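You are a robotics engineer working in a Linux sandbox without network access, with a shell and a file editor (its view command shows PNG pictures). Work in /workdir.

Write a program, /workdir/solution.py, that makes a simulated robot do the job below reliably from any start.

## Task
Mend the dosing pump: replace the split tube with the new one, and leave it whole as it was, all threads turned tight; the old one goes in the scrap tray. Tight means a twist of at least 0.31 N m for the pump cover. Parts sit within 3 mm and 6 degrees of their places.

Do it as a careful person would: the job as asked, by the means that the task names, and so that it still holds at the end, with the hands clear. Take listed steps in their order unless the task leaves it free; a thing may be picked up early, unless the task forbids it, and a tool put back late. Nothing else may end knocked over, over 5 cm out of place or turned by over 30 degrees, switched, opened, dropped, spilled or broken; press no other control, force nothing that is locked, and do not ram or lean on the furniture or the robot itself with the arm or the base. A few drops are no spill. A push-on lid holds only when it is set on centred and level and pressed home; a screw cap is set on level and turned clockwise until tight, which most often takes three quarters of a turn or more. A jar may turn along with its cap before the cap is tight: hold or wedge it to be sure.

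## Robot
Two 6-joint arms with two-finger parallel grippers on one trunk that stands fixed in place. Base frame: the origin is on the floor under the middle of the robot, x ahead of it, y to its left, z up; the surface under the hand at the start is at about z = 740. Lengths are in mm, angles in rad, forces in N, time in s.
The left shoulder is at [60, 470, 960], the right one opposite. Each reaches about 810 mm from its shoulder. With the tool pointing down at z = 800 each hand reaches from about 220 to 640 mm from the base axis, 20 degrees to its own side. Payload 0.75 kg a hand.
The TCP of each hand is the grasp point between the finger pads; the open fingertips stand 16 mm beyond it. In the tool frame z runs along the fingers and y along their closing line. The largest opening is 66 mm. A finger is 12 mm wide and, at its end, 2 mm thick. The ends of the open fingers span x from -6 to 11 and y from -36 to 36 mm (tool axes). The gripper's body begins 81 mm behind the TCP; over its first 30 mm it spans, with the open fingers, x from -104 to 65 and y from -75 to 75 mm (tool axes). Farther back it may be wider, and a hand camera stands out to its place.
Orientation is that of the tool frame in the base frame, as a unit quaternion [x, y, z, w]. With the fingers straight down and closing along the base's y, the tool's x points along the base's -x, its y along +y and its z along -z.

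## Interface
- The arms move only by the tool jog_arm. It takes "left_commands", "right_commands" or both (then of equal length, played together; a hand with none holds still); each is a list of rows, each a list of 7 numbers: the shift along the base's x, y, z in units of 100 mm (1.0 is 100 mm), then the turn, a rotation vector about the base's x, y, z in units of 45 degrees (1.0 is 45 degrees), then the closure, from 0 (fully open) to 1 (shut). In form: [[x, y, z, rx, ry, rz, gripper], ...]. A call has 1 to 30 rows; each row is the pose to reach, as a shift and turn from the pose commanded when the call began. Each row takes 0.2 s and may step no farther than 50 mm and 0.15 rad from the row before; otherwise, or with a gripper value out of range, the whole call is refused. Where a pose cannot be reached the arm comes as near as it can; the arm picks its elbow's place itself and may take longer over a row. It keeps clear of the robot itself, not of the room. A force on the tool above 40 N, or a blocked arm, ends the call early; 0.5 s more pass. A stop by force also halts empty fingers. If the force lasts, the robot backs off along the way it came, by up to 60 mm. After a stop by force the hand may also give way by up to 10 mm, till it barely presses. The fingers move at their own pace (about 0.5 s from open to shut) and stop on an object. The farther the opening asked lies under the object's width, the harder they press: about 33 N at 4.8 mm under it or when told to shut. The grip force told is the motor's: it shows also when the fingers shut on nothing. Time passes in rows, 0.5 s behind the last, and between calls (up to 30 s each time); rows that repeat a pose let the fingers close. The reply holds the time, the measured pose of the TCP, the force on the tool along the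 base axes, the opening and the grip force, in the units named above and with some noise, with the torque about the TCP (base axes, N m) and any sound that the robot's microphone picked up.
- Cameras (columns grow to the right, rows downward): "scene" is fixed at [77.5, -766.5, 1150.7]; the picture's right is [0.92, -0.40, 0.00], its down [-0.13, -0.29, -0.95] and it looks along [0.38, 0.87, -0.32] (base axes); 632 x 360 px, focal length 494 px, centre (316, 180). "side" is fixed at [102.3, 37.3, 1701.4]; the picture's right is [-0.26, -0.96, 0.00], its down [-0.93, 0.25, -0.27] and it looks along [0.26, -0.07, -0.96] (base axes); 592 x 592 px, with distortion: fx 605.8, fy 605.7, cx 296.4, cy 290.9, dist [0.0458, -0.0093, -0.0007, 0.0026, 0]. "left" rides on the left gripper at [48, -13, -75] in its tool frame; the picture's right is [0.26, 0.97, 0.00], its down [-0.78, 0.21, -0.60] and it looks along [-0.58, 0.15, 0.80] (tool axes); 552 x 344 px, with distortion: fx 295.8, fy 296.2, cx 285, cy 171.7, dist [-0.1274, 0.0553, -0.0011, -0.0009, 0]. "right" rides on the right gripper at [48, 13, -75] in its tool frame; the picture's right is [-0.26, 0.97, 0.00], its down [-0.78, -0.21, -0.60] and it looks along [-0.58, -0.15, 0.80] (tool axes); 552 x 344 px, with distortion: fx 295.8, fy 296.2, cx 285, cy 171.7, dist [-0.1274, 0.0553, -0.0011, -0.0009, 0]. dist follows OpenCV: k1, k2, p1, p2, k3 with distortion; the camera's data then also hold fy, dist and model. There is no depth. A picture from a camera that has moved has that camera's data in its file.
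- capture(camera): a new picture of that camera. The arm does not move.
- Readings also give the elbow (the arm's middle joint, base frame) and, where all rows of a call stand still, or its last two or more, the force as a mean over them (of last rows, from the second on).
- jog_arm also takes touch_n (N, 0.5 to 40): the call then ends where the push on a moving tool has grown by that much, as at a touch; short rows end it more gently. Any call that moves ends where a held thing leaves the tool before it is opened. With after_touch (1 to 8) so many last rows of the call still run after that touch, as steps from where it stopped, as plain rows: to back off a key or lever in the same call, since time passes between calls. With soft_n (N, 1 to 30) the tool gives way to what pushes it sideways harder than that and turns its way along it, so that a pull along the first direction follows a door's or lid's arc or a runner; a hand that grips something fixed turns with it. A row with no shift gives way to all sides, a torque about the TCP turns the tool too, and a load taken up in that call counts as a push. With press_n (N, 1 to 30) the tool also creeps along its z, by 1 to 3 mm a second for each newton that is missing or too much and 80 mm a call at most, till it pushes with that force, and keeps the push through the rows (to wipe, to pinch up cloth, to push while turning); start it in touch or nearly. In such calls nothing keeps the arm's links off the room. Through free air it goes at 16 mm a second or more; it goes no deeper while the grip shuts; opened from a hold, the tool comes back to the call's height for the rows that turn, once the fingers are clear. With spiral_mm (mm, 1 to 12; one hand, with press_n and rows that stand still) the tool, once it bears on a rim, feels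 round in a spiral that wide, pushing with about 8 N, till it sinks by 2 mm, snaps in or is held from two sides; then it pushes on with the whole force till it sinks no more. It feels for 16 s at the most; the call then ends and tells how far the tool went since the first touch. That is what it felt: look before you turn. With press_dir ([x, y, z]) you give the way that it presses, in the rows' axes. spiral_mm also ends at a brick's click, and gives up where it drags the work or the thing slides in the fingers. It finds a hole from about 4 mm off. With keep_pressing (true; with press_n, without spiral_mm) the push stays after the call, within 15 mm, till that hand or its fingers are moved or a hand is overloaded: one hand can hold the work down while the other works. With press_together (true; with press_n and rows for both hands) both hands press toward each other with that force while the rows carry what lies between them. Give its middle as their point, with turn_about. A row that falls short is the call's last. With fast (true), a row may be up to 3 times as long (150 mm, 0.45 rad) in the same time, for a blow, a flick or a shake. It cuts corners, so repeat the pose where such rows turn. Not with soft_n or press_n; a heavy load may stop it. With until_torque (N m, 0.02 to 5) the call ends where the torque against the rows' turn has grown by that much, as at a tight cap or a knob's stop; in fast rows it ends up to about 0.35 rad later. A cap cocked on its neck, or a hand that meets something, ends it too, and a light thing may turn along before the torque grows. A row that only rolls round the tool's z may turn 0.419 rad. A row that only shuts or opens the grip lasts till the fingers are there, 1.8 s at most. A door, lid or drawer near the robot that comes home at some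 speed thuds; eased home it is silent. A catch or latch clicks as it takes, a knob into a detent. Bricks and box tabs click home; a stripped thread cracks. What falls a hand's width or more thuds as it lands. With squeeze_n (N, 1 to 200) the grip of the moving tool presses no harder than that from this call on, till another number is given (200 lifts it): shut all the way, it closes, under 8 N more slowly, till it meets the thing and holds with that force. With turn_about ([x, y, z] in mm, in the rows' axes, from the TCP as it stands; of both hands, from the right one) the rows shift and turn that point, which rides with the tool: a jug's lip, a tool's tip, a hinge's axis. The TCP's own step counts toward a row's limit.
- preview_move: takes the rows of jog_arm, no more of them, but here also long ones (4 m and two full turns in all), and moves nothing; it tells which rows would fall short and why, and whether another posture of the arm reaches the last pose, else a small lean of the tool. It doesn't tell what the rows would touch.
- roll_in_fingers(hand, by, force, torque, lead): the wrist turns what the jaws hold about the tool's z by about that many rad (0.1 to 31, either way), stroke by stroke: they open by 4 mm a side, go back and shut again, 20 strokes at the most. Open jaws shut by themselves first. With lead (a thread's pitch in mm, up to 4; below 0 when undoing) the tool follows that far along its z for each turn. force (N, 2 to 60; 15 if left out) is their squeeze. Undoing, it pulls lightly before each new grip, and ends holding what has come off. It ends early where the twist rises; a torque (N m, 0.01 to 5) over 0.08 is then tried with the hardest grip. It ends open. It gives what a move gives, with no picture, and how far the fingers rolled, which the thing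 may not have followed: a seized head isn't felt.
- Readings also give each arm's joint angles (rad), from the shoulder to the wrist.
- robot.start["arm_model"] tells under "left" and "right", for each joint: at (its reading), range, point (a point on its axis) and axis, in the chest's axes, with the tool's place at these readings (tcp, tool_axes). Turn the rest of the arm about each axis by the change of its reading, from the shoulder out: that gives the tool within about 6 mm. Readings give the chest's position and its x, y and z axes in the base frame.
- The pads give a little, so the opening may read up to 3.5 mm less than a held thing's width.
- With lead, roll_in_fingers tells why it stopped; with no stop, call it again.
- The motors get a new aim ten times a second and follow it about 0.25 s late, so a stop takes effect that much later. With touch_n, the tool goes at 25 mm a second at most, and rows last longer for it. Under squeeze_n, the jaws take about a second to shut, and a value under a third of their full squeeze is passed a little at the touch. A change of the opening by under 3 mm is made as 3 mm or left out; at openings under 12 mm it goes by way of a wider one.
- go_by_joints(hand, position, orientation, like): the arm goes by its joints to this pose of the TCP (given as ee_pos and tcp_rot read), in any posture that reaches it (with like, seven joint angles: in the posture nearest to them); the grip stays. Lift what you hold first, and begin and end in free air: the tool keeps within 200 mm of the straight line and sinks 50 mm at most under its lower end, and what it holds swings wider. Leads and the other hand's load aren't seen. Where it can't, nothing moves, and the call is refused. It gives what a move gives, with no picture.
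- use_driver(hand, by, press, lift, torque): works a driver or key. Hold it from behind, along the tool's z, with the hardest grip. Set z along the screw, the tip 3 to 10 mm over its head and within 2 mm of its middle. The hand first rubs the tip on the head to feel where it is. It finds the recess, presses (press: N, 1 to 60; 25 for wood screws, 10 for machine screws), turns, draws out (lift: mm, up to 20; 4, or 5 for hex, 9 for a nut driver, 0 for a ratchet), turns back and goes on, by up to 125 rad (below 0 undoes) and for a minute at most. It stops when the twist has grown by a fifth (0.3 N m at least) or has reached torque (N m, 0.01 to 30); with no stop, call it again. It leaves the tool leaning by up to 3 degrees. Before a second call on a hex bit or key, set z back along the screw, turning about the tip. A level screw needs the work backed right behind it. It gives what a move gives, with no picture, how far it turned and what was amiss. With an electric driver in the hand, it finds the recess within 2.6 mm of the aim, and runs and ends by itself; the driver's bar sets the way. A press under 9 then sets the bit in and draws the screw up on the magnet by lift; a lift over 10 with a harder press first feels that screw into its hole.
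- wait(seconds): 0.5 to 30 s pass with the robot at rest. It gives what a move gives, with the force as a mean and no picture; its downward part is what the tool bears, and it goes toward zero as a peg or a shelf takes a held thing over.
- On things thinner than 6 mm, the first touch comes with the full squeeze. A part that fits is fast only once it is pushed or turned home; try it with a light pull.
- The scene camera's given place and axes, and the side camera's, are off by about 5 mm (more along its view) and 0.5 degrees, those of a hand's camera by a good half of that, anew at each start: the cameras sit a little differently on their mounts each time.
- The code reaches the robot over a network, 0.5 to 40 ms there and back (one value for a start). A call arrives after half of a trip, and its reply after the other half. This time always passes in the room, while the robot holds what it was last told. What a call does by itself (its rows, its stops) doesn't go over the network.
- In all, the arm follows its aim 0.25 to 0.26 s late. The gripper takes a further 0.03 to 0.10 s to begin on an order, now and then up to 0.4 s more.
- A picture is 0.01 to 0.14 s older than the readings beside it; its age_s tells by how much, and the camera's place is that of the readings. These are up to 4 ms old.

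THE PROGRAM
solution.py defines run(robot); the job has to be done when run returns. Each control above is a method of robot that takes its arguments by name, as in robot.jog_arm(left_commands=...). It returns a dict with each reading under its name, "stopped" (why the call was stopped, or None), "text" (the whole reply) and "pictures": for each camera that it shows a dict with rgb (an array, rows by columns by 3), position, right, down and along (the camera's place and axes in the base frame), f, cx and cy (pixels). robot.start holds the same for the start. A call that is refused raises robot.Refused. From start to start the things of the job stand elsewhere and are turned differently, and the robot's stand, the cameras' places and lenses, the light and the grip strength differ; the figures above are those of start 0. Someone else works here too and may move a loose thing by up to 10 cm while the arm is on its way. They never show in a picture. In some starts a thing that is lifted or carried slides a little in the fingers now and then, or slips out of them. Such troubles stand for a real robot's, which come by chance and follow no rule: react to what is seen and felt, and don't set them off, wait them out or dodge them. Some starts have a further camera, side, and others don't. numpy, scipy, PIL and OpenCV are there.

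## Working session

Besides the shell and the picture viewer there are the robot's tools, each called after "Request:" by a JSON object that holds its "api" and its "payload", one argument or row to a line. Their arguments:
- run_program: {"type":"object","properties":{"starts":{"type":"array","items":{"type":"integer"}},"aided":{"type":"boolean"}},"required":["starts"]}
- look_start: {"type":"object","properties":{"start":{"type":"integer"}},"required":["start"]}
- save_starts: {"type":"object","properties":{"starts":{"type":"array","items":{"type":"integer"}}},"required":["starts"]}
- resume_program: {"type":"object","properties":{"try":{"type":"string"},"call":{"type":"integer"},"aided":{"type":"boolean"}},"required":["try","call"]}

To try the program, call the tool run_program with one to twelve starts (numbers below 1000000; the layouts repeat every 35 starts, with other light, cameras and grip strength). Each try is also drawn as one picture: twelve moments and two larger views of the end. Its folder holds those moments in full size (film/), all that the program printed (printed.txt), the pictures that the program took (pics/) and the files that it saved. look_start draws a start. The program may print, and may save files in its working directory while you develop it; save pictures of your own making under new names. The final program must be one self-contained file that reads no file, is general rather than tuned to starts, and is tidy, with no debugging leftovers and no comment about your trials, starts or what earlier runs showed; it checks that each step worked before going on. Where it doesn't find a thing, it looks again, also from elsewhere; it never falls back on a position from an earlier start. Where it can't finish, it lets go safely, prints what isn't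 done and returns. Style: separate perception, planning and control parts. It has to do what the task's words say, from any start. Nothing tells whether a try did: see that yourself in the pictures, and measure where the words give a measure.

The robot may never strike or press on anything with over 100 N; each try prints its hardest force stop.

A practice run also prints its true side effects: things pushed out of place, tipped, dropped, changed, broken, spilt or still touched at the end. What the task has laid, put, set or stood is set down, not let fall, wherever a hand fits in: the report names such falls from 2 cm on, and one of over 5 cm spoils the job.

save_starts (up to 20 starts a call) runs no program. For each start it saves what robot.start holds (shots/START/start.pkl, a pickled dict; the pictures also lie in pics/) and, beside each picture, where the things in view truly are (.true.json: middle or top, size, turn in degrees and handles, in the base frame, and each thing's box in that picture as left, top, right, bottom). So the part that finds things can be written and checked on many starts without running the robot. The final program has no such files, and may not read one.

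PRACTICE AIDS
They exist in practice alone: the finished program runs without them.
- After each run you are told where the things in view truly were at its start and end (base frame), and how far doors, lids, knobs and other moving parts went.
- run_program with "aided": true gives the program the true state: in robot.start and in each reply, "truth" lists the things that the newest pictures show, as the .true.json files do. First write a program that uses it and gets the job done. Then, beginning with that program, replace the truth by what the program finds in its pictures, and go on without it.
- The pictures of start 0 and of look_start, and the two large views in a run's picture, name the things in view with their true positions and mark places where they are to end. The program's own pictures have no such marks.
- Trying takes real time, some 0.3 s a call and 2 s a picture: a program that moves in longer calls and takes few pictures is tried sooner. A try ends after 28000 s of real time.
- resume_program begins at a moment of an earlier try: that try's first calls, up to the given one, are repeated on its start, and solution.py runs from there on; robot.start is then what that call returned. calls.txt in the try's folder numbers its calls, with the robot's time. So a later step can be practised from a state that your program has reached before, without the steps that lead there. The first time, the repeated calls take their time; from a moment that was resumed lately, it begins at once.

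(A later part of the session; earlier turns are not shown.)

View /workdir/v/m.png

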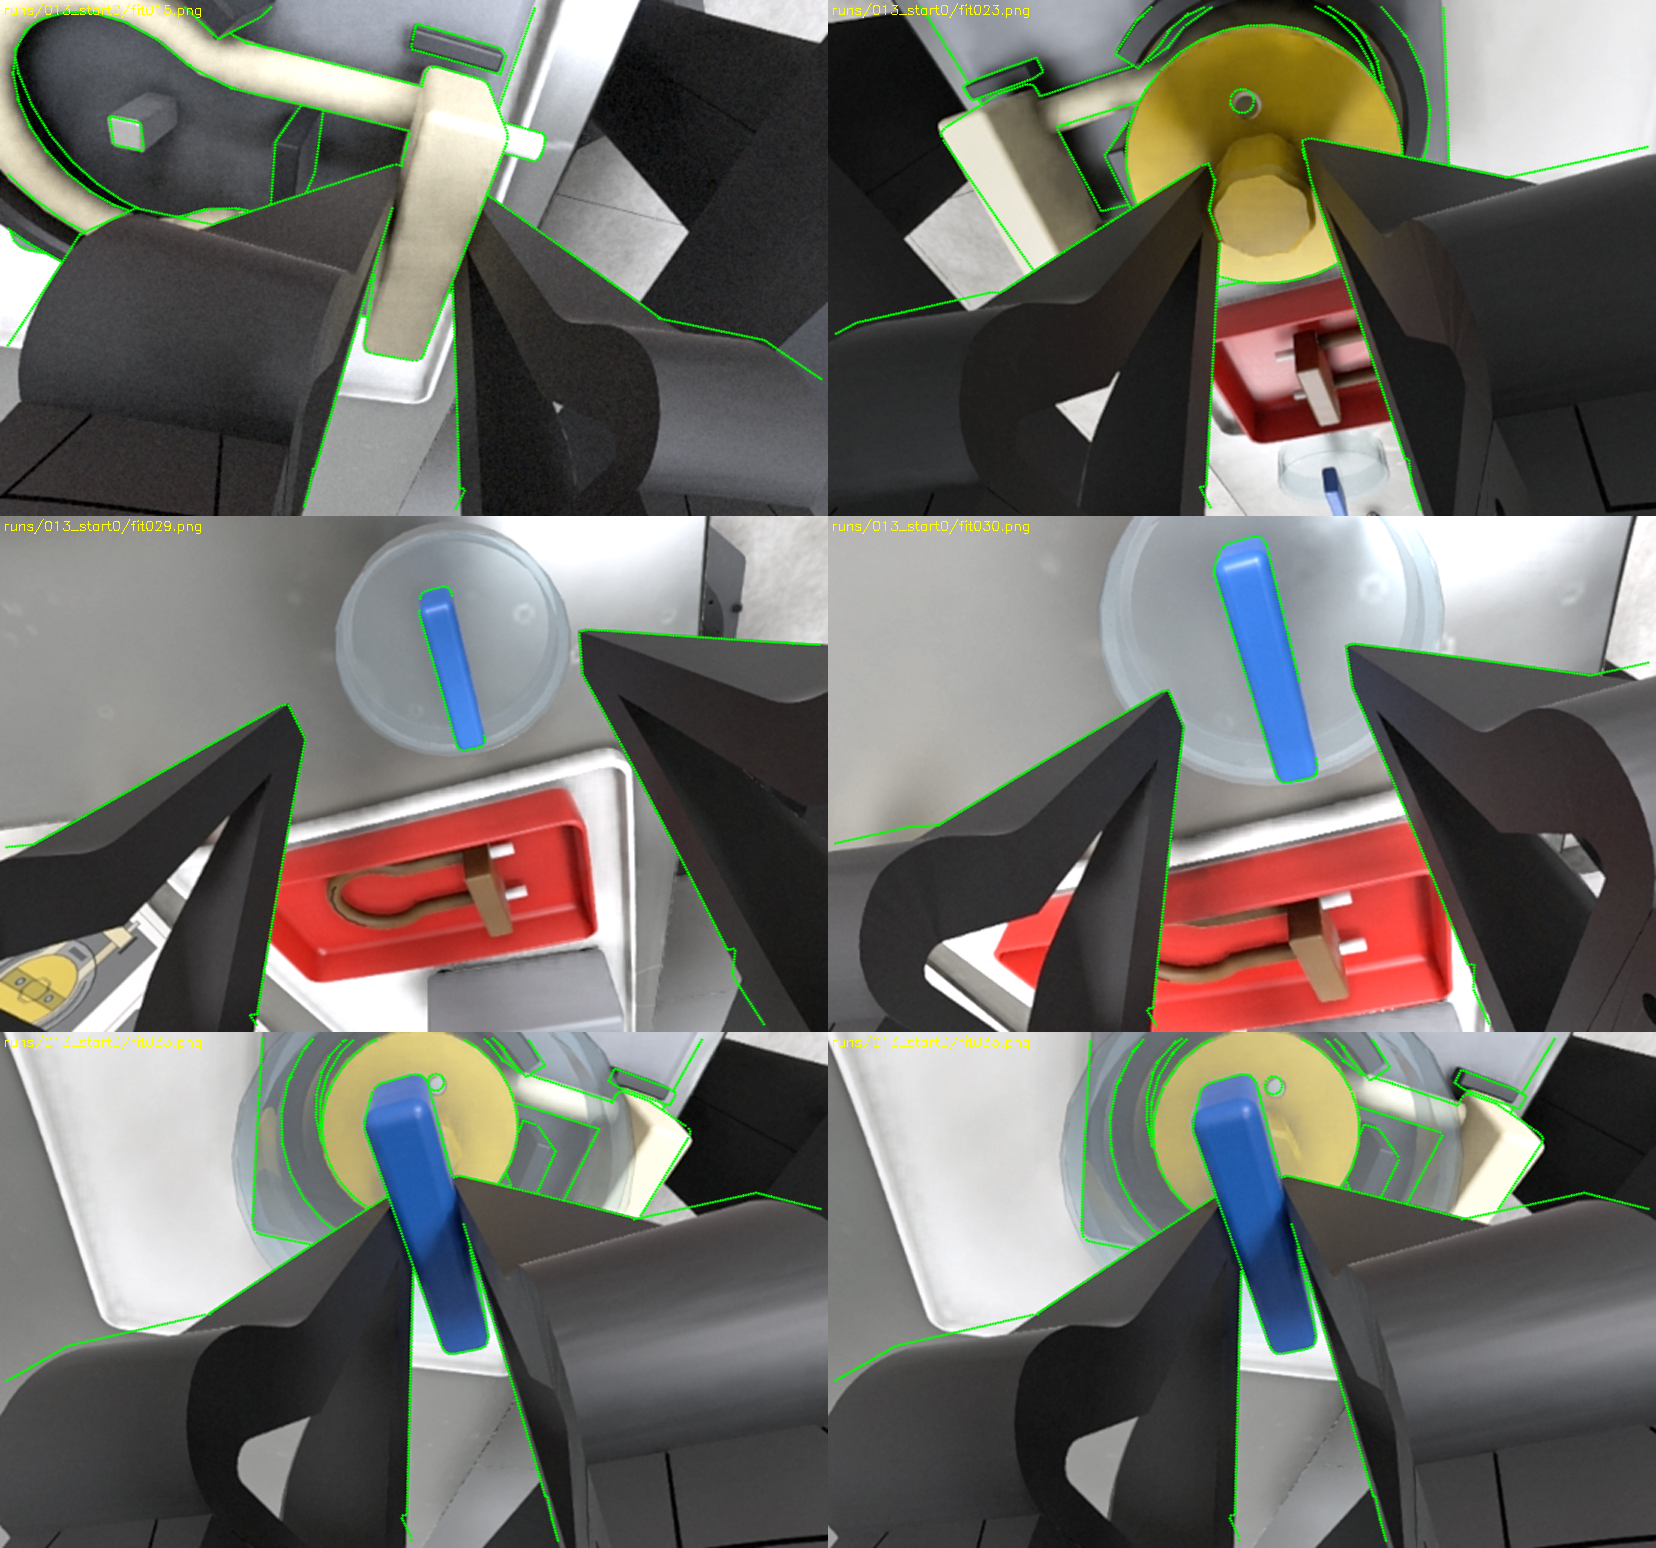

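```bash
cd /workdir && ls && cat vis.py
```

```text
__pycache__
ba.py
ba2.py
ba3.py
ba4.py
build.sh
ctl.py
exp
fing.py
fr.py
fr2.py
kin.py
lay.py
models.py
mont.py
mounts.pkl
pf.pkl
pf.py
pics
pp.sh
rect.py
runs
shots
solution.py
start0
summ.py
tri.py
tri2.py
v
views.pkl
views2.pkl
vis.py
vis_old.py
zoom.py
import numpy as np, cv2
from scipy.spatial import ConvexHull
from scipy.spatial.transform import Rotation
np.set_printoptions(suppress=True,precision=2,linewidth=200)

def pose(position=(0,0,0), rotation=None):
    m=np.eye(4); m[:3,3]=position
    if rotation is not None: m[:3,:3]=rotation
    return m
def turn(v): return Rotation.from_rotvec(v).as_matrix()
def rotvec(m): return Rotation.from_matrix(m[:3,:3]).as_rotvec()
def yawed(x,y,z,yaw): return pose((x,y,z),turn((0,0,yaw)))
def inverse(m): return pose(-m[:3,:3].T@m[:3,3],m[:3,:3].T)
def apply(m,p): return np.asarray(p)@m[:3,:3].T+m[:3,3]
def unit(v):
    v=np.asarray(v,float); return v/np.linalg.norm(v,axis=-1,keepdims=True)

def box(x,y,z,r=0.0):
    out=[]
    dirs=unit([(1,0,0),(0,1,0),(0,0,1),(1,1,0),(1,0,1),(0,1,1),(1,1,1)]) if r else np.zeros((1,3))
    for sx in (0,1):
        for sy in (0,1):
            for sz in (0,1):
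                s=np.array([sx,sy,sz])*2-1
                out.append(np.array([x[sx],y[sy],z[sz]])+r*s*(dirs-1))
    return np.vstack(out)
def prism(r,z,n,at=(0,0),phase=0.0):
    a=phase+np.arange(n)*2*np.pi/n
    return np.array([(at[0]+r*np.cos(t),at[1]+r*np.sin(t),h) for h in z for t in a])
def hose(path,r,n=12):
    path=np.asarray(path,float); t=unit(np.diff(path,axis=0))
    m=unit(np.vstack([t[:1],t[:-1]+t[1:],t[-1:]]))
    side=unit(np.cross(m,(0,0,1))); up=np.cross(side,m)
    a=np.arange(n)*2*np.pi/n
    rings=path[:,None]+r*(np.cos(a)[None,:,None]*side[:,None]+np.sin(a)[None,:,None]*up[:,None])
    return [np.vstack(rings[i:i+2]) for i in range(len(t))]
def wall(r,z,a0,a1,n):
    a=np.radians(np.linspace(a0,a1,n+1))
    return [np.array([(q*np.cos(t),q*np.sin(t),h) for t in a[i:i+2] for q in r for h in z]) for i in range(n)]

class Shape:
    def __init__(self,pieces):
        self.stuffs=[s for s,_ in pieces]; self.solids=[]
        ends=[];normals=[];owner=[];n=0
        for k,(stuff,v) in enumerate(pieces):
            hull=ConvexHull(v); eq=hull.equations
            c=v.mean(0)
            self.solids.append((np.unique(eq.round(5),axis=0),c,np.linalg.norm(v-c,axis=1).max()))
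            for f,(tri,nb) in enumerate(zip(hull.simplices,hull.neighbors)):
                for j in range(3):
                    if nb[j]>f and eq[f,:3]@eq[nb[j],:3]<0.99999:
                        ends.append((n+tri[j-1],n+tri[j-2])); normals.append((eq[f,:3],eq[nb[j],:3])); owner.append(k)
            n+=len(v)
        self.verts=np.vstack([v for _,v in pieces]); self.ends=np.array(ends); self.normals=np.array(normals); self.owner=np.array(owner)
    def cast(self,origin,rays):
        depth=np.full(len(rays),np.inf); which=np.full(len(rays),-1)
        rr=(rays*rays).sum(1)
        for k,(eq,c,r) in enumerate(self.solids):
            d=c-origin
            near=np.flatnonzero((rays@d)**2>=(d@d-r*r)*rr)
            if not len(near): continue
            slope=rays[near]@eq[:,:3].T
            t=-(eq[:,:3]@origin+eq[:,3])/np.where(np.abs(slope)<1e-12,1e-12,slope)
            enter=np.where(slope<0,t,0).max(1); leave=np.where(slope>=0,t,np.inf).min(1)
            hit=(enter<leave)&(enter<depth[near])
            depth[near[hit]]=enter[hit]; which[near[hit]]=k
        return depth,which

class Picture:
    def __init__(self,data):
        self.rgb=np.asarray(data['rgb']); self.f=np.array([data['f'],data.get('fy',data['f'])]); self.c=np.array([data['cx'],data['cy']])
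        self.dist=np.array(data.get('dist',np.zeros(5)),float)
        R=np.column_stack([data['right'],data['down'],data['along']]); u,_,vt=np.linalg.svd(R)
        self.pose=pose(data['position'],u@vt)
        self.h,self.w=self.rgb.shape[:2]
        self.features()
    def features(self):
        im=self.rgb.astype(np.float32)
        sm=cv2.GaussianBlur(im,(0,0),1.2)[::2,::2].reshape(-1,3)
        ok=(sm.min(1)>45)&(sm.max(1)<248)&(sm.min(1)>0.68*sm.max(1))
        s=sm[ok]; lum=s.mean(1)
        s=s[lum>=np.percentile(lum,50)]
        gain=np.median(s/s.mean(1,keepdims=True),axis=0); self.gain=gain
        im=im/gain
        self.white=np.percentile(sm.mean(1),93)
        self.img=(im/self.white).astype(np.float32)
    def pixels(self,xy):
        x,y=xy[...,0],xy[...,1]; k1,k2,p1,p2,k3=self.dist
        r2=np.minimum(x*x+y*y,2.5); g=1+r2*(k1+r2*(k2+r2*k3))
        return np.stack([x*g+2*p1*x*y+p2*(r2+2*x*x),y*g+p1*(r2+2*y*y)+2*p2*x*y],-1)*self.f+self.c
    def project(self,p): return self.pixels(p[...,:2]/np.maximum(p[...,2:],1e-3))
    def rays(self,px):
        K=np.array([[self.f[0],0,self.c[0]],[0,self.f[1],self.c[1]],[0,0,1]])
        u=cv2.undistortPointsIter(np.asarray(px,float).reshape(-1,1,2),K,self.dist,None,None,(3,30,1e-7))[:,0]
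        return np.c_[u,np.ones(len(u))]

# linear-ish sRGB colour of materials relative to the white tray
COL={'tray':(0.9,0.9,0.9),'body':(0.5,0.52,0.57),'black':(0.15,0.15,0.16),'finger':(0.08,0.08,0.08),'brown':(0.5,0.32,0.17),'cream':(0.9,0.86,0.68),
     'yellow':(0.75,0.62,0.15),'blue':(0.08,0.22,0.6),'white':(0.95,0.95,0.95),'steel':(0.65,0.68,0.7),'red':(0.8,0.15,0.13),'glass':(0.5,0.55,0.57)}
NAMES=list(COL); RGB=np.array([COL[n] for n in NAMES])
OPP=np.array([[1/3,1/3,1/3],[0.5,0.5,-1],[1,-1,0]])

def cast(scene,rays):
    """scene: list of (shape, pose in camera)."""
    depth=np.full(len(rays),np.inf); stuff=np.zeros(len(rays),int)
    for shape,m in scene:
        inv=inverse(m)
        d,k=shape.cast(inv[:3,3],rays@inv[:3,:3].T)
        near=d<depth
        depth[near]=d[near]; stuff[near]=np.array([NAMES.index(s) for s in shape.stuffs])[k[near]]
    return depth,stuff

def outline(pic,shape,m,scene,step=3.0,guard=3.0,hand=False):
    """visible silhouette samples of shape at pose m (camera frame)"""
    eye=inverse(m)[:3,3]
    a=shape.verts[shape.ends[:,0]]
    facing=np.einsum('ekj,ej->ek',shape.normals,eye-a)>0
    e=np.flatnonzero(facing[:,0]!=facing[:,1])
    A=apply(m,shape.verts[shape.ends[e,0]]);B=apply(m,shape.verts[shape.ends[e,1]])
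    ok=(A[:,2]>8)&(B[:,2]>8); e,A,B=e[ok],A[ok],B[ok]
    f=pic.f[0]
    d=B[:,:2]/B[:,2:]-A[:,:2]/A[:,2:]; L=np.linalg.norm(d,axis=1)*f+1e-9
    cum=np.cumsum(L); s=np.arange(step/2,cum[-1] if len(cum) else 0,step); i=np.searchsorted(cum,s); t=1-(cum[i]-s)/L[i]
    t=t*A[i,2]/(t*A[i,2]+(1-t)*B[i,2])
    P=A[i]+t[:,None]*(B[i]-A[i]); e=e[i]
    n=unit(d[i]@np.array([[0,1],[-1,0.]]))
    xy=P[:,:2]/P[:,2:]
    C=apply(m,np.array([c for _,c,_ in shape.solids]))[shape.owner[e]]
    out=np.sign(np.einsum('ij,ij->i',np.c_[n,-(n*xy).sum(1)],-C)); n*=out[:,None]
    px=pic.pixels(xy); ok=(px[:,0]>4)&(px[:,0]<pic.w-5)&(px[:,1]>4)&(px[:,1]<pic.h-5)
    P,e,t,n,xy=P[ok],e[ok],t[ok],n[ok],xy[ok]
    N=len(P); one=np.ones((N,1))
    offs=(-0.3,1.0,guard,-guard)
    depth,stuff=cast(scene,np.vstack([np.c_[xy+n*o/f,one] for o in offs]))
    depth=depth.reshape(4,N); stuff=stuff.reshape(4,N)
    own=np.array([NAMES.index(s) for s in shape.stuffs])[shape.owner[e]]
    ok=(stuff[0]==own)&(depth[0]>P[:,2]-6)&(stuff[1]!=own)&(depth[1]>P[:,2]-4)&(stuff[2]==stuff[1])
    if not hand: ok&=(stuff[1]!=NAMES.index('finger'))&(stuff[3]!=NAMES.index('finger'))
    return dict(P=P[ok],e=e[ok],t=t[ok],n=n[ok],xy=xy[ok],own=own[ok],other=stuff[1][ok])

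PAR=[0.18,0.6,0.5,0.04,0.2]
def match(pic,o,reach):
    """offset in px along the normal to the picture's edge, and its strength"""
    s=np.arange(-reach-1.5,reach+1.51,0.5); f=pic.f[0]
    n=o['n']; tang=n@np.array([[0,1],[-1,0.]])
    prof=0
    for k in (-1.,0,1.):
        px=pic.pixels(o['xy'][:,None]+(s[None,:,None]*n[:,None]+k*tang[:,None])/f).astype(np.float32)
        prof=prof+cv2.remap(pic.img,px[...,0],px[...,1],cv2.INTER_LINEAR,borderMode=cv2.BORDER_REPLICATE)/3
    prof=prof@OPP.T
    step=(prof[:,:-4]+prof[:,1:-3]-prof[:,3:-1]-prof[:,4:])/2
    level=(prof[:,:-4,0]+prof[:,4:,0])/2+0.15
    own,other=RGB[o['own']]@OPP.T,RGB[o['other']]@OPP.T
    tint=own[:,1:]/(own[:,:1]+0.15)-other[:,1:]/(other[:,:1]+0.15); size=np.linalg.norm(tint,axis=1,keepdims=True)
    colour=np.einsum('ijk,ik->ij',step[...,1:],tint/np.maximum(size,PAR[0])**2)
    light=step[...,0]*np.sign(own[:,:1]-other[:,:1]); light=np.maximum(light,-PAR[1]*light)
    g=(colour+light*np.where(size>0.13,PAR[2],1))/level
    s=s[2:-2]
    w=g*np.exp(-0.5*(s/(0.9*reach))**2)
    peak=np.zeros_like(g,bool); peak[:,1:-1]=(g[:,1:-1]>=g[:,:-2])&(g[:,1:-1]>g[:,2:])
    j=np.clip(np.where(peak,w,-1).argmax(1),1,len(s)-2); r=np.arange(len(j))
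    a,b,c=g[r,j-1],g[r,j],g[r,j+1]
    off=s[j]+0.25*np.clip((a-c)/np.minimum(a-2*b+c,-1e-6),-2,2)
    return off,np.where(peak[r,j],b,0)

def jac(pic,o,centre):
    P=o['P']; n=o['n']
    g=np.c_[n,-(n*o['xy']).sum(1)]/P[:,2:]*pic.f[0]
    return np.c_[g,np.cross(P-centre,g)]

def nudge(m,d,centre):
    R=turn(d[3:]); return pose(centre+d[:3]-R@centre,R)@m

def fit(pic,group,m,others,reaches=(14,9,6,4,3,2.5),sig=(30,0.15),hand=False):
    """group: list of (shape, pose relative to m)"""
    m0=m.copy(); sig=np.repeat(sig,3) if len(sig)==2 else np.array(sig); L=np.kron(np.eye(2),m[:3,:3].T)/sig[:,None]; prior=L.T@L
    for reach in reaches:
        scene=[(s,m@r) for s,r in group]+others
        os_=[outline(pic,s,m@r,scene,hand=hand) for s,r in group]
        o={k:np.concatenate([q[k] for q in os_]) for k in os_[0]}
        if len(o['P'])<10: return m,dict(n=0,good=0,rms=9,o=o)
        off,st=match(pic,o,reach)
        centre=m0[:3,3]*0+m[:3,3]; J=jac(pic,o,centre)
        w0=np.clip((st-PAR[3])/PAR[4],0,1)
        drift=np.r_[m[:3,3]-m0[:3,3],rotvec(m@inverse(m0))]
        d=np.zeros(6)
        for sc in np.geomspace(reach,max(0.6,reach/5),8):
            r=off-J@d; w=w0/(1+(r/sc)**2)**2
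            H=(J*w[:,None]).T@J/4+prior
            d=np.linalg.solve(H,(J*w[:,None]).T@off/4-prior@drift)
        m=nudge(m,d,centre)
    r=off-J@d; inl=(np.abs(r)<1.2)&(w0>0.2)
    return m,dict(n=len(r),good=inl.mean(),rms=np.sqrt((r[inl]**2).mean()) if inl.any() else 9,sd=np.sqrt(np.diag(np.linalg.inv(H))),o=o,off=off,w=w,r=r,st=st)

def draw(pic,scene,s=2,info=None,gamma=0.75):
    im=cv2.resize(np.clip((np.clip(pic.img,0,2)*0.85)**gamma*255,0,255).astype(np.uint8)[...,::-1],None,fx=s,fy=s,interpolation=cv2.INTER_CUBIC)
    for shape,m in scene:
        o=outline(pic,shape,m,scene,step=2,guard=1,hand=True)
        for p in (pic.pixels(o['xy'])+0.5)*s-0.5: cv2.circle(im,tuple(int(v) for v in np.round(p*16)),12,(0,255,0),-1,cv2.LINE_AA,4)
    for inf in info or []:
        if 'off' in inf:
            o=inf['o']
            for p,w in zip((pic.pixels(o['xy']+o['n']*inf['off'][:,None]/pic.f[0])+0.5)*s-0.5,inf['w']):
                cv2.circle(im,tuple(int(v) for v in np.round(p*16)),12,(0,0,255) if w<0.3 else (255,0,255),-1,cv2.LINE_AA,4)
    return im
```

```bash
cd /workdir && cat models.py kin.py
```

```text
from vis import *
D=dict(bx=65,by0=-87.5,by1=57.5,bz=-60,br=4.3,ri=37,ro=43.1,rz=25.7,ra=-40.5,mx=9.7,my0=-42,my1=-36.4,gx0=31.5,gx1=35.8,gy0=-82,gy1=-60.5,gz=8,
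 kx=30,ky0=-79,ky1=-64.5,kz=32.2,kr=2,lr=29.7,lx=21,lz=5.4,tr=5,nz=9,nr=3.2,ny=-92.5,
 dr=31.8,dz0=14.5,dz1=18,hr=10.8,hz=36,px=18,pr=2.5,pz=18.3,wx=30,wy=5.8,wz0=43.5,wz1=66,wr=2.4,cr=47.5,cz0=19,sx=3.4,sz=19,
 ftx0=-5,ftx1=5,fty=2,ftz=16,fbx0=-10,fbx1=12,fby=25,fby2=25)
def pump(d):
    p=[('body',box((-d['bx'],d['bx']),(d['by0'],d['by1']),(d['bz'],0),d['br']))]
    p+=[('black',v) for v in wall((d['ri'],d['ro']),(0,d['rz']),d['ra'],180-d['ra'],20)]
    p+=[('black',box((-d['mx'],d['mx']),(d['my0'],d['my1']),(0,d['rz'])))]
    p+=[('black',box(x,(d['gy0'],d['gy1']),(0,d['gz']))) for x in ((d['gx0'],d['gx1']),(-d['gx1'],-d['gx0']))]
    return p
def shaft(d): return [('steel',box((-d['sx'],d['sx']),(-d['sx'],d['sx']),(d['sz']-0.5,d['sz'])))]
def tube(d,stuff):
    a0=np.arccos(d['lx']/d['lr']); a=np.linspace(-a0+0.12,np.pi+a0-0.12,19)
    loop=[(d['lr']*np.cos(t),d['lr']*np.sin(t),d['lz']) for t in a]
    path=[(d['lx'],d['ky1'],d['lz']),(d['lx'],-d['lr']*np.sin(a0)-5,d['lz'])]+loop+[(-d['lx'],-d['lr']*np.sin(a0)-5,d['lz']),(-d['lx'],d['ky1'],d['lz'])]
    p=[(stuff,box((-d['kx'],d['kx']),(d['ky0'],d['ky1']),(0,d['kz']),d['kr']))]+[(stuff,v) for v in hose(path,d['tr'])]
    p+=[('white',hose([(x,d['ky0'],d['nz']),(x,d['ny'],d['nz'])],d['nr'])[0]) for x in (d['lx'],-d['lx'])]
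    return p
def rotor(d):
    return [('yellow',prism(d['dr'],(d['dz0'],d['dz1']),40)),('yellow',prism(d['hr'],(d['dz1'],d['hz']),8,phase=np.pi/8))]+[('steel',prism(d['pr'],(d['dz1'],d['pz']),12,(x,0))) for x in (d['px'],-d['px'])]
def wing(d):
    return [('blue',box((-d['wx'],d['wx']),(-d['wy'],d['wy']),(d['wz0'],d['wz1']),d['wr']))]
def finger(d,side):
    z=-40
    blade=np.array([(d['ftx0'],0,d['ftz']),(d['ftx1'],0,d['ftz']),(d['ftx0'],d['fty'],d['ftz']),(d['ftx1'],d['fty'],d['ftz']),(d['fbx0'],0,z),(d['fbx1'],0,z),(d['fbx0'],d['fby2'],z),(d['fbx1'],d['fby'],z)],float)
    return [('finger',blade*(1,side,1))]
def mount(h):
    s=1 if h=='left' else -1
    x=unit((s*0.256,0.9667,0)); z=np.array((-0.577,s*0.1527,0.8025)); z=unit(z-x*(x@z))
    return pose((48.6,-12.6,-74.9) if h=='left' else (49.45,12.25,-74.6),np.column_stack([x,np.cross(z,x),z]))
def blade(side):
    return [('finger',np.array([(-0.85,0.06,16.1),(9.1,0.06,16.1),(-0.85,1.92,16.1),(9.1,1.92,16.1),(-21.05,5.63,-40),(20.25,13.6,-40),(-21.05,25,-40),(20.25,26.45,-40)])*(1,side,1))]
KN=np.array([(x,y,z) for x,z in ((14,-30),(21,-37),(28,-45),(30,-52),(27,-60),(20,-72),(-10,-72),(-10,-36)) for y in (9,25)]+[(-25,6,-42),(-25,8,-72),(8,5.5,-40)],float)
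BL={s:Shape(blade(s)) for s in (1,-1)}; KNs={s:Shape([('finger',KN*(1,s,1))]) for s in (1,-1)}
def hand(m,w): return [(q[s],m@pose((0,s*w/2,0))) for s in (1,-1) for q in (BL,KNs)]
def calib(pic,h,w=66):
    m=inverse(mount(h))
    kn=[(KNs[s],m@pose((0,s*w/2,0))) for s in (1,-1)]
    for rs in ((30,24,18,12),(8,5,3,3)):
        kn=[(KNs[s],m@pose((0,s*w/2,0))) for s in (1,-1)]
        m,inf=fit(pic,[(BL[s],pose((0,s*w/2,0))) for s in (1,-1)],m,kn,rs,(4,0.006),hand=True)
    return inverse(m),inf
from vis import *
DOWN=np.diag([-1.,1,-1]); WRIST=199.7
PLAY=np.array([3.5,12.5,7.5,1.5,1.5,5])/1000
def wrap(a): return (a+np.pi)%(2*np.pi)-np.pi
def split(m):
    z=m[:3,2]; ax=np.cross([0,0,-1],z); s=np.linalg.norm(ax)
    lean=ax/max(s,1e-9)*np.arctan2(s,-z[2])
    r=turn(-lean)@m[:3,:3]@DOWN
    return lean,np.arctan2(r[1,0],r[0,0])
def aim(p,yaw,lean=(0,0,0)): return pose(p,turn(lean)@turn((0,0,yaw))@DOWN)
def moved(m,d): return pose(m[:3,3]+d,m[:3,:3])
def wrist(m): return m[:3,3]-WRIST*m[:3,2]
def toolpose(r,h): return pose(r[h+'_ee_pos'],Rotation.from_quat(r[h+'_tcp_rot']).as_matrix())
class Kin:
    def __init__(s,start,h):
        m=start['arm_model'][h]; k=[i for i,a in enumerate(m['axis']) if np.any(a)]; s.k=k
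        s.at=np.array(m['at'])[k]; s.point=np.array(m['point'])[k]+start['chest position']; s.axis=unit(np.array(m['axis'])[k]); s.range=np.array(m['range'])[k]
        u,_,vt=np.linalg.svd(np.array(m['tool_axes']).T); s.tool=pose(np.array(m['tcp'])+start['chest position'],u@vt)
        s.shoulder=s.point[1]
    def chain(s,q):
        m=np.eye(4); A=[];P=[]
        for p,a,R in zip(s.point,s.axis,turn(s.axis*(q-s.at)[:,None])):
            A.append(m[:3,:3]@a); P.append(apply(m,p)); m=m@pose(p-R@p,R)
        return m@s.tool,np.array(A),np.array(P)
    def fk(s,q): return s.chain(q)[0]
    def solve(s,T,q):
        q=q.copy()
        for i in range(40):
            m,A,P=s.chain(q); e=np.r_[T[:3,3]-m[:3,3],rotvec(T@inverse(m))*200]
            J=np.vstack([np.cross(A,m[:3,3]-P).T,200*A.T])
            d=np.linalg.solve(J.T@J+np.eye(6)*2,J.T@e)
            q+=d/max(1,np.abs(d).max()/0.3); q[2]=max(q[2],0.24)
            if np.abs(d).max()<5e-5: break
        return q
    def sag(s,q):
        m,_,P=s.chain(q); out=unit((wrist(m)-s.shoulder)*(1,1,0))
        r=(m[:3,3]-P)@out; w=(wrist(m)-P)@out
        return -1e-3*np.array([0,0.04*w[1]+0.01*(r[1]-w[1]),0.028*w[2]+0.01*(r[2]-w[2]),0,2+0.03*r[4],0])
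    def yaw(s,m):
        d=wrist(m)-s.shoulder; h=np.arctan2(d[1],d[0]); return h+wrap(split(m)[1]-h)
    def line(s,a,b,step=30,angle=0.12):
        wa,wb=wrist(a),wrist(b); la,lb=split(a)[0],split(b)[0]; ya,yb=s.yaw(a),s.yaw(b)
        n=int(np.ceil(max(1,(np.linalg.norm(wb-wa)+WRIST*np.linalg.norm(lb-la))/step,(np.linalg.norm(lb-la)+abs(yb-ya))/angle)))
        out=[]
        for t in np.arange(1,n+1)/n:
            m=aim((0,0,0),ya+t*(yb-ya),la+t*(lb-la)); m[:3,3]=wa+t*(wb-wa)+WRIST*m[:3,2]; out.append(m)
        return out
    def ik(s,T,q):
        for m in s.line(s.fk(q),T,200,0.8): q=s.solve(m,q)
        return q
    def span(s,m): return np.linalg.norm(wrist(m)-s.shoulder)
```

```bash
cd /workdir && cat ctl.py exp/e6.py build.sh pp.sh
```

```text
def say(m):
    lean,yaw=split(m@pose((0,0,0),DOWN)); return f'{m[:3,3].round(1)} {np.degrees(np.r_[lean[:2],yaw]).round(1)}'
class Arm:
    def __init__(s,rig,side):
        s.rig=rig; s.side=side; s.kin=Kin(rig.now,side); s.closure=0; s.slack=np.zeros(6); s.shoulder=s.kin.shoulder; s.cmd=s.kin.fk(s.q+s.kin.sag(s.q))
        pic=Picture(rig.now['pictures'][side]); s.nominal=inverse(s.pose)@pic.pose
        s.mount,inf=calib(pic,side); print('calib',side,round(inf['good'],2),s.mount[:3,3])
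    def rd(s,k): return s.rig.now[s.side+'_'+k]
    @property
    def pose(s): return toolpose(s.rig.now,s.side)
    @property
    def q(s): return np.array(s.rd('joint angles'))[s.kin.k]
    def show(s,tag=''):
        r=s.rig.now; lean,yaw=split(s.pose)
        print(f'[{s.rig.calls}]',tag,s.pose[:3,3],np.degrees(np.r_[lean[:2],yaw]).round(1),'F',*s.rd('ft_force'),'M',*s.rd('moment'),'e',*np.round(s.strain()*1000).astype(int),'w',s.rd('width'),s.rd('gripper_force'),(r['stopped'] or '')[:90])
        extra=[l for l in r['text'].split('\n') if not l.startswith(('left_','right_','chest','time_s','left joints','right joints','stopped'))]
        if extra: print('    ',extra)
    def reference(s,goal):
        s.cmd=s.kin.fk((q:=s.joints(goal))+s.kin.sag(q)); q0=s.q
        s.rig.call('go_by_joints',hand=s.side,position=s.cmd[:3,3].tolist(),orientation=Rotation.from_matrix(s.cmd[:3,:3]).as_quat().tolist())
        s.slack=np.clip(s.strain(),-PLAY,PLAY)
    def ordered(s): return s.kin.solve(s.cmd,s.q)
    def strain(s): return s.ordered()-s.q-s.kin.sag(s.q)
    def send(s,poses,hold=1,**k):
        for i in range(0,len(poses),26):
            part=poses[i:i+26]; before=s.strain()
            rows=[[*((m[:3,3]-s.cmd[:3,3])/100),*(rotvec(m@inverse(s.cmd))/(np.pi/4)),s.closure] for m in part]
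            rows+=rows[-1:]*(hold if i+26>=len(poses) else 0)
            s.rig.call('jog_arm',**{s.side+'_commands':[[float(v) for v in r] for r in rows]},**k)
            if s.rig.now['stopped']:
                s.cmd=s.kin.fk(s.q+s.kin.sag(s.q)); s.slack=np.zeros(6)
                return s.rig.now['stopped']
            s.cmd=part[-1]; s.slack=np.clip(s.slack+s.strain()-before,-PLAY,PLAY)
            s.rig.moves.append((s.side,s.cmd,s.q,s.pose,s.rd('ft_force'),s.rd('moment')))
    def joints(s,goal):
        q=s.q; return s.kin.ik(goal@inverse(s.pose)@s.kin.fk(q),q)
    def go(s,goal,step=30,angle=0.12,**k):
        q=s.q; qg=s.joints(goal); e=qg-q
        taut=s.ordered()+np.where(np.abs(e)>0.0009,np.sign(e)*PLAY-s.slack,0)
        end=taut+e+s.kin.sag(qg)-s.kin.sag(q); a=s.kin.fk(taut)
        return s.send([a]+s.kin.line(a,s.kin.fk(end),step,angle),**k)
    def travel(s,goal,**k):
        stop=s.go(goal,**k); s.cmd=s.kin.fk(s.q+s.kin.sag(s.q)+s.slack); return stop
    def shift(s,d,n=1,**k): return s.send([moved(s.cmd,np.array(d)*(i+1)/n) for i in range(n)],**k)
    def roll(s,a,rise=0,step=0.14,**k):
        """turn counter-clockwise as seen from above"""
        n=int(np.ceil(abs(a)/step))
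        return s.send([s.cmd@yawed(0,0,-rise*t,-a*t) for t in np.arange(1,n+1)/n],**k)
    def error(s,goal): return np.r_[goal[:3,3]-s.pose[:3,3],np.degrees(rotvec(goal@inverse(s.pose)))]
    def settle(s,goal,tol=0.8,tries=8):
        for i in range(tries):
            e=s.error(goal)
            if np.linalg.norm(e[:2])<tol and abs(e[2])<2*tol and np.linalg.norm(e[3:])<tol*0.7: break
            if s.go(goal): s.show('STOP'); break
        print('   settle',i,s.error(goal))
    def grip(s,w,**k):
        s.closure=float(np.clip(1-w/66,0,1)); s.send([s.cmd],hold=3,**k)
    def look(s):
        r=s.rig.robot.capture(camera=s.side); s.rig.calls+=1; p=r['pictures'][s.side]; pic=Picture(p); s.rig.truth.update({t['name']:t for t in r.get('truth',[]) if 'centre' in t})
        pic.pose=pic.pose@inverse(s.nominal)@s.mount
        s.rig.log.append((s.side,{k:v for k,v in s.rig.now.items() if k!='pictures'},p,r.get('truth'),s.mount,pic.pose))
        return pic
    def fingers(s): return hand(inverse(s.mount),s.rd('width'))
class Rig:
    def __init__(s,robot):
        s.robot=robot; s.now=robot.start; s.calls=0; s.log=[]; s.n=0; s.moves=[]
        s.truth={t['name']:t for t in robot.start.get('truth',[]) if 'centre' in t}
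    def call(s,name,**k): s.now=getattr(s.robot,name)(**k); s.calls+=1
    def save(s): pickle.dump(s.log,open('log.pkl','wb')); pickle.dump(s.moves,open('moves.pkl','wb'))
    def tr(s,*names): print('   T',*[(k,*v['centre'],v['yaw'],v['tilt']) for k,v in s.truth.items() if any(n in k for n in names)])
    def track(s,arm,shapes,guess,others=(),reaches=(20,14,9,6,4,3),pic=None,**k):
        pic=pic or arm.look(); inv=inverse(pic.pose); oth=arm.fingers()+[(a,inv@b) for a,b in others]
        m,inf=fit(pic,[(q,np.eye(4)) for q in shapes],inv@guess,oth,reaches,**k)
        s.n+=1; cv2.imwrite(f'fit{s.n:03d}.png',draw(pic,[(q,m) for q in shapes]+oth,1.5))
        m=pic.pose@m; print('   fit',s.n,round(inf['good'],2),inf['n'],say(m))
        return m
def run(robot):
    rig=Rig(robot)
    try: go(rig)
    finally: rig.save()
P,E_,OLD,NEW,R,G=[Shape(pump(D)),Shape(pump(D)+shaft(D)),Shape(tube(D,'brown')),Shape(tube(D,'cream')),Shape(rotor(D)),Shape(wing(D))]
def up(z,yaw=0): return yawed(0,0,z,yaw)
NEAR=dict(reaches=(8,5,3,2.5),sig=(3,3,3,.006,.006,.02))
HELD=dict(reaches=(10,7,4,3,2.5),sig=(4,0.4,4,.01,.1,.01))
def go(rig):
    A=Arm(rig,'right'); B=Arm(rig,'left')
    def rough(name,z,dy=0):
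        t=rig.truth[name]; return yawed(*t['centre'][:2],z,np.radians(t['yaw']))@pose((0,dy,0))
    def pick(A,shapes,X,grip,w,others=()):
        A.travel(X@grip@pose((25,0,-65))); X=rig.track(A,shapes,X,others,reaches=(30,20,14,9,6,4,3))
        A.grip(w); A.settle(X@grip@pose((0,0,-24)),1.2,4); X=rig.track(A,shapes,X,others,**NEAR)
        A.settle(X@grip,1.0,4); A.grip(0); A.show('gripped'); return X
    def down(A,X,H):
        A.travel(X@up(140)@inverse(H)); A.go(X@up(22)@inverse(H)); A.shift((0,0,-45),n=9,touch_n=5); A.show('down')
        A.grip(A.rd('width')+20); A.travel(moved(A.pose,(0,0,60))); A.grip(66); A.travel(moved(A.pose,(0,0,80)))
    W=rough('pump rotor',807); B.travel(aim((300,330,1050),0))
    W=pick(A,[P,OLD,R,G],W,aim((0,0,64),0),40)
    a=A.q[5]+2.95; A.roll(a,rise=a*4/6.28); A.grip(40); A.go(moved(A.pose,(0,0,28))); A.roll(-np.pi,step=0.4)
    W=rig.track(A,[P,OLD,R],W,[(G,W@up(3.5,a))],**NEAR)
    A.go(W@aim((0,0,84),a-np.pi)); A.settle(W@aim((0,0,68),a-np.pi),1,4); A.grip(0)
    A.roll(6.8-a,rise=0.5); A.go(moved(A.pose,(0,0,12))); A.look(); rig.tr('cover','dosing')
    A.go(moved(A.pose,(0,0,60)))
    CP=pose((340,-340,740-19+4),W[:3,:3]); down(A,CP,inverse(aim((0,0,64),np.pi)))
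    W=pick(A,[P,OLD,R],W,aim((0,0,37),0),38); H=inverse(A.pose)@W
    A.settle(W@up(21)@inverse(H),1,3); A.look(); rig.tr('rotor','split')
    for i in range(3):
        A.roll(0.52); A.show('twist'); A.look(); rig.tr('rotor','split')
    A.go(moved(A.pose,(0,0,50))); A.look(); rig.tr('rotor','split')
    RP=pose((450,-330,744),W[:3,:3]); down(A,RP,H)
    X=pick(A,[OLD],W,aim((0,-71.75,26),0),32,[(E_,W)]); H=inverse(A.pose)@X
    A.go(X@up(35)@inverse(H)); A.go(X@up(80)@inverse(H))
    down(A,rough('scrap tray',753)@pose((0,28,0)),H); A.look(); rig.tr('split')
    A.travel(aim((300,-330,1050),0))
    # new tube
    grip=aim((0,-71.75,26),np.pi)
    WB=rough('pump rotor',807)*1; WB=rough('dosing pump',807,15); B.travel(WB@grip@pose((25,0,-90))); WB=rig.track(B,[E_],WB,reaches=(30,20,14,9,6,4,3))
    X=pick(B,[NEW],rough('new tube',745,28),grip,36); H=inverse(B.pose)@X
    B.go(X@up(30)@inverse(H)); B.go(X@up(115)@inverse(H))
    def insert(A,shape,H,W,fixed,heights,names):
        A.travel(W@up(heights[0]+15)@inverse(H))
        for z in heights:
            pic=A.look(); X=rig.track(A,[shape],A.pose@H,[(s,W) for s in fixed],pic=pic,**HELD); H=inverse(A.pose)@X
            W=rig.track(A,fixed,W,[(shape,X)],pic=pic,**NEAR); print('   rel',say(inverse(W)@X)); rig.tr(*names)
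            if z>5: A.settle(W@up(z)@inverse(H),0.7,5)
            else: A.go(W@up(z)@inverse(H))
            A.show(f'at {z}')
        return W,H
    def check(A,shape,W,fixed,names):
        pic=A.look(); X=rig.track(A,[shape],W,[(s,W) for s in fixed],pic=pic); W=rig.track(A,fixed,W,[(shape,X)],pic=pic,**NEAR); print('   rel',say(inverse(W)@X)); rig.tr(*names); return W
    WB,H=insert(B,NEW,H,WB,[E_],(32,12,-3),('new','dosing'))
    B.grip(32); B.go(moved(B.pose,(0,0,40))); B.grip(66); B.travel(WB@aim((30,-30,110),np.pi)); check(B,NEW,WB,[E_],('new','dosing'))
    B.travel(aim((300,330,1050),0))
    X=pick(A,[R],RP,aim((0,0,37),0),38); H=inverse(A.pose)@X; A.go(X@up(120)@inverse(H))
    W,H=insert(A,R,H,W,[P,NEW],(25,12,-3),('rotor','new','dosing'))
    A.grip(38); A.go(moved(A.pose,(0,0,40))); A.grip(66); W=check(A,R,W,[P,NEW],('rotor','new','dosing')); A.go(moved(A.pose,(0,0,40)))
    X=pick(A,[G],CP,aim((0,0,64),np.pi),40); H=inverse(A.pose)@X; A.go(X@up(130)@inverse(H))
    Y=up(0,np.radians(30)); A.travel(W@up(45)@Y@inverse(H))
    for z in (22,12,1):
        pic=A.look(); X=rig.track(A,[G],A.pose@H,[(s,W) for s in (P,NEW,R)],pic=pic,**HELD); H=inverse(A.pose)@X
        W=rig.track(A,[P,NEW,R],W,[(G,X)],pic=pic,**NEAR); print('   rel',say(inverse(W)@X)); rig.tr('cover','dosing')
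        A.settle(W@up(z)@Y@inverse(H),0.7,5 if z>5 else 1); A.show(f'at {z}')
    A.look(); rig.tr('cover','dosing')
    for k in range(3):
        while A.q[5]<2.6:
            a=min(0.8,2.95-A.q[5]); stop=A.roll(-a,rise=-a*4/6.28,step=0.08,until_torque=0.35); A.show('screw'); A.look(); rig.tr('cover','dosing')
            if stop: break
        if stop: break
        yaw=split(inverse(W)@A.pose)[1]; z=(inverse(W)@A.pose)[2,3]
        A.grip(40); A.go(moved(A.pose,(0,0,28))); A.roll(np.pi,step=0.4); A.settle(W@aim((0,0,65),yaw+np.pi),1,4); A.grip(0); A.shift((0,0,-3))
    for i in range(8):
        A.roll(-0.04); A.show('tighten')
        if A.rd('moment')[2]>0.65: break
    A.grip(40); A.show('open'); A.go(moved(A.pose,(0,0,60))); A.look(); rig.tr('cover','dosing','rotor','new')
    A.travel(aim((300,-330,1050),0))
#!/bin/bash
( echo "import pickle"; cat vis.py models.py kin.py ctl.py "$1" | grep -v '^from \(vis\|models\|kin\) import' ) > solution.py; python3 -m py_compile solution.py
#!/bin/bash
sed "s/'//g; s/pump //g; s/  */ /g; s/\.0,/,/g" $(ls -d runs/* | tail -1)/printed.txt | cut -c1-${1:-170}
```

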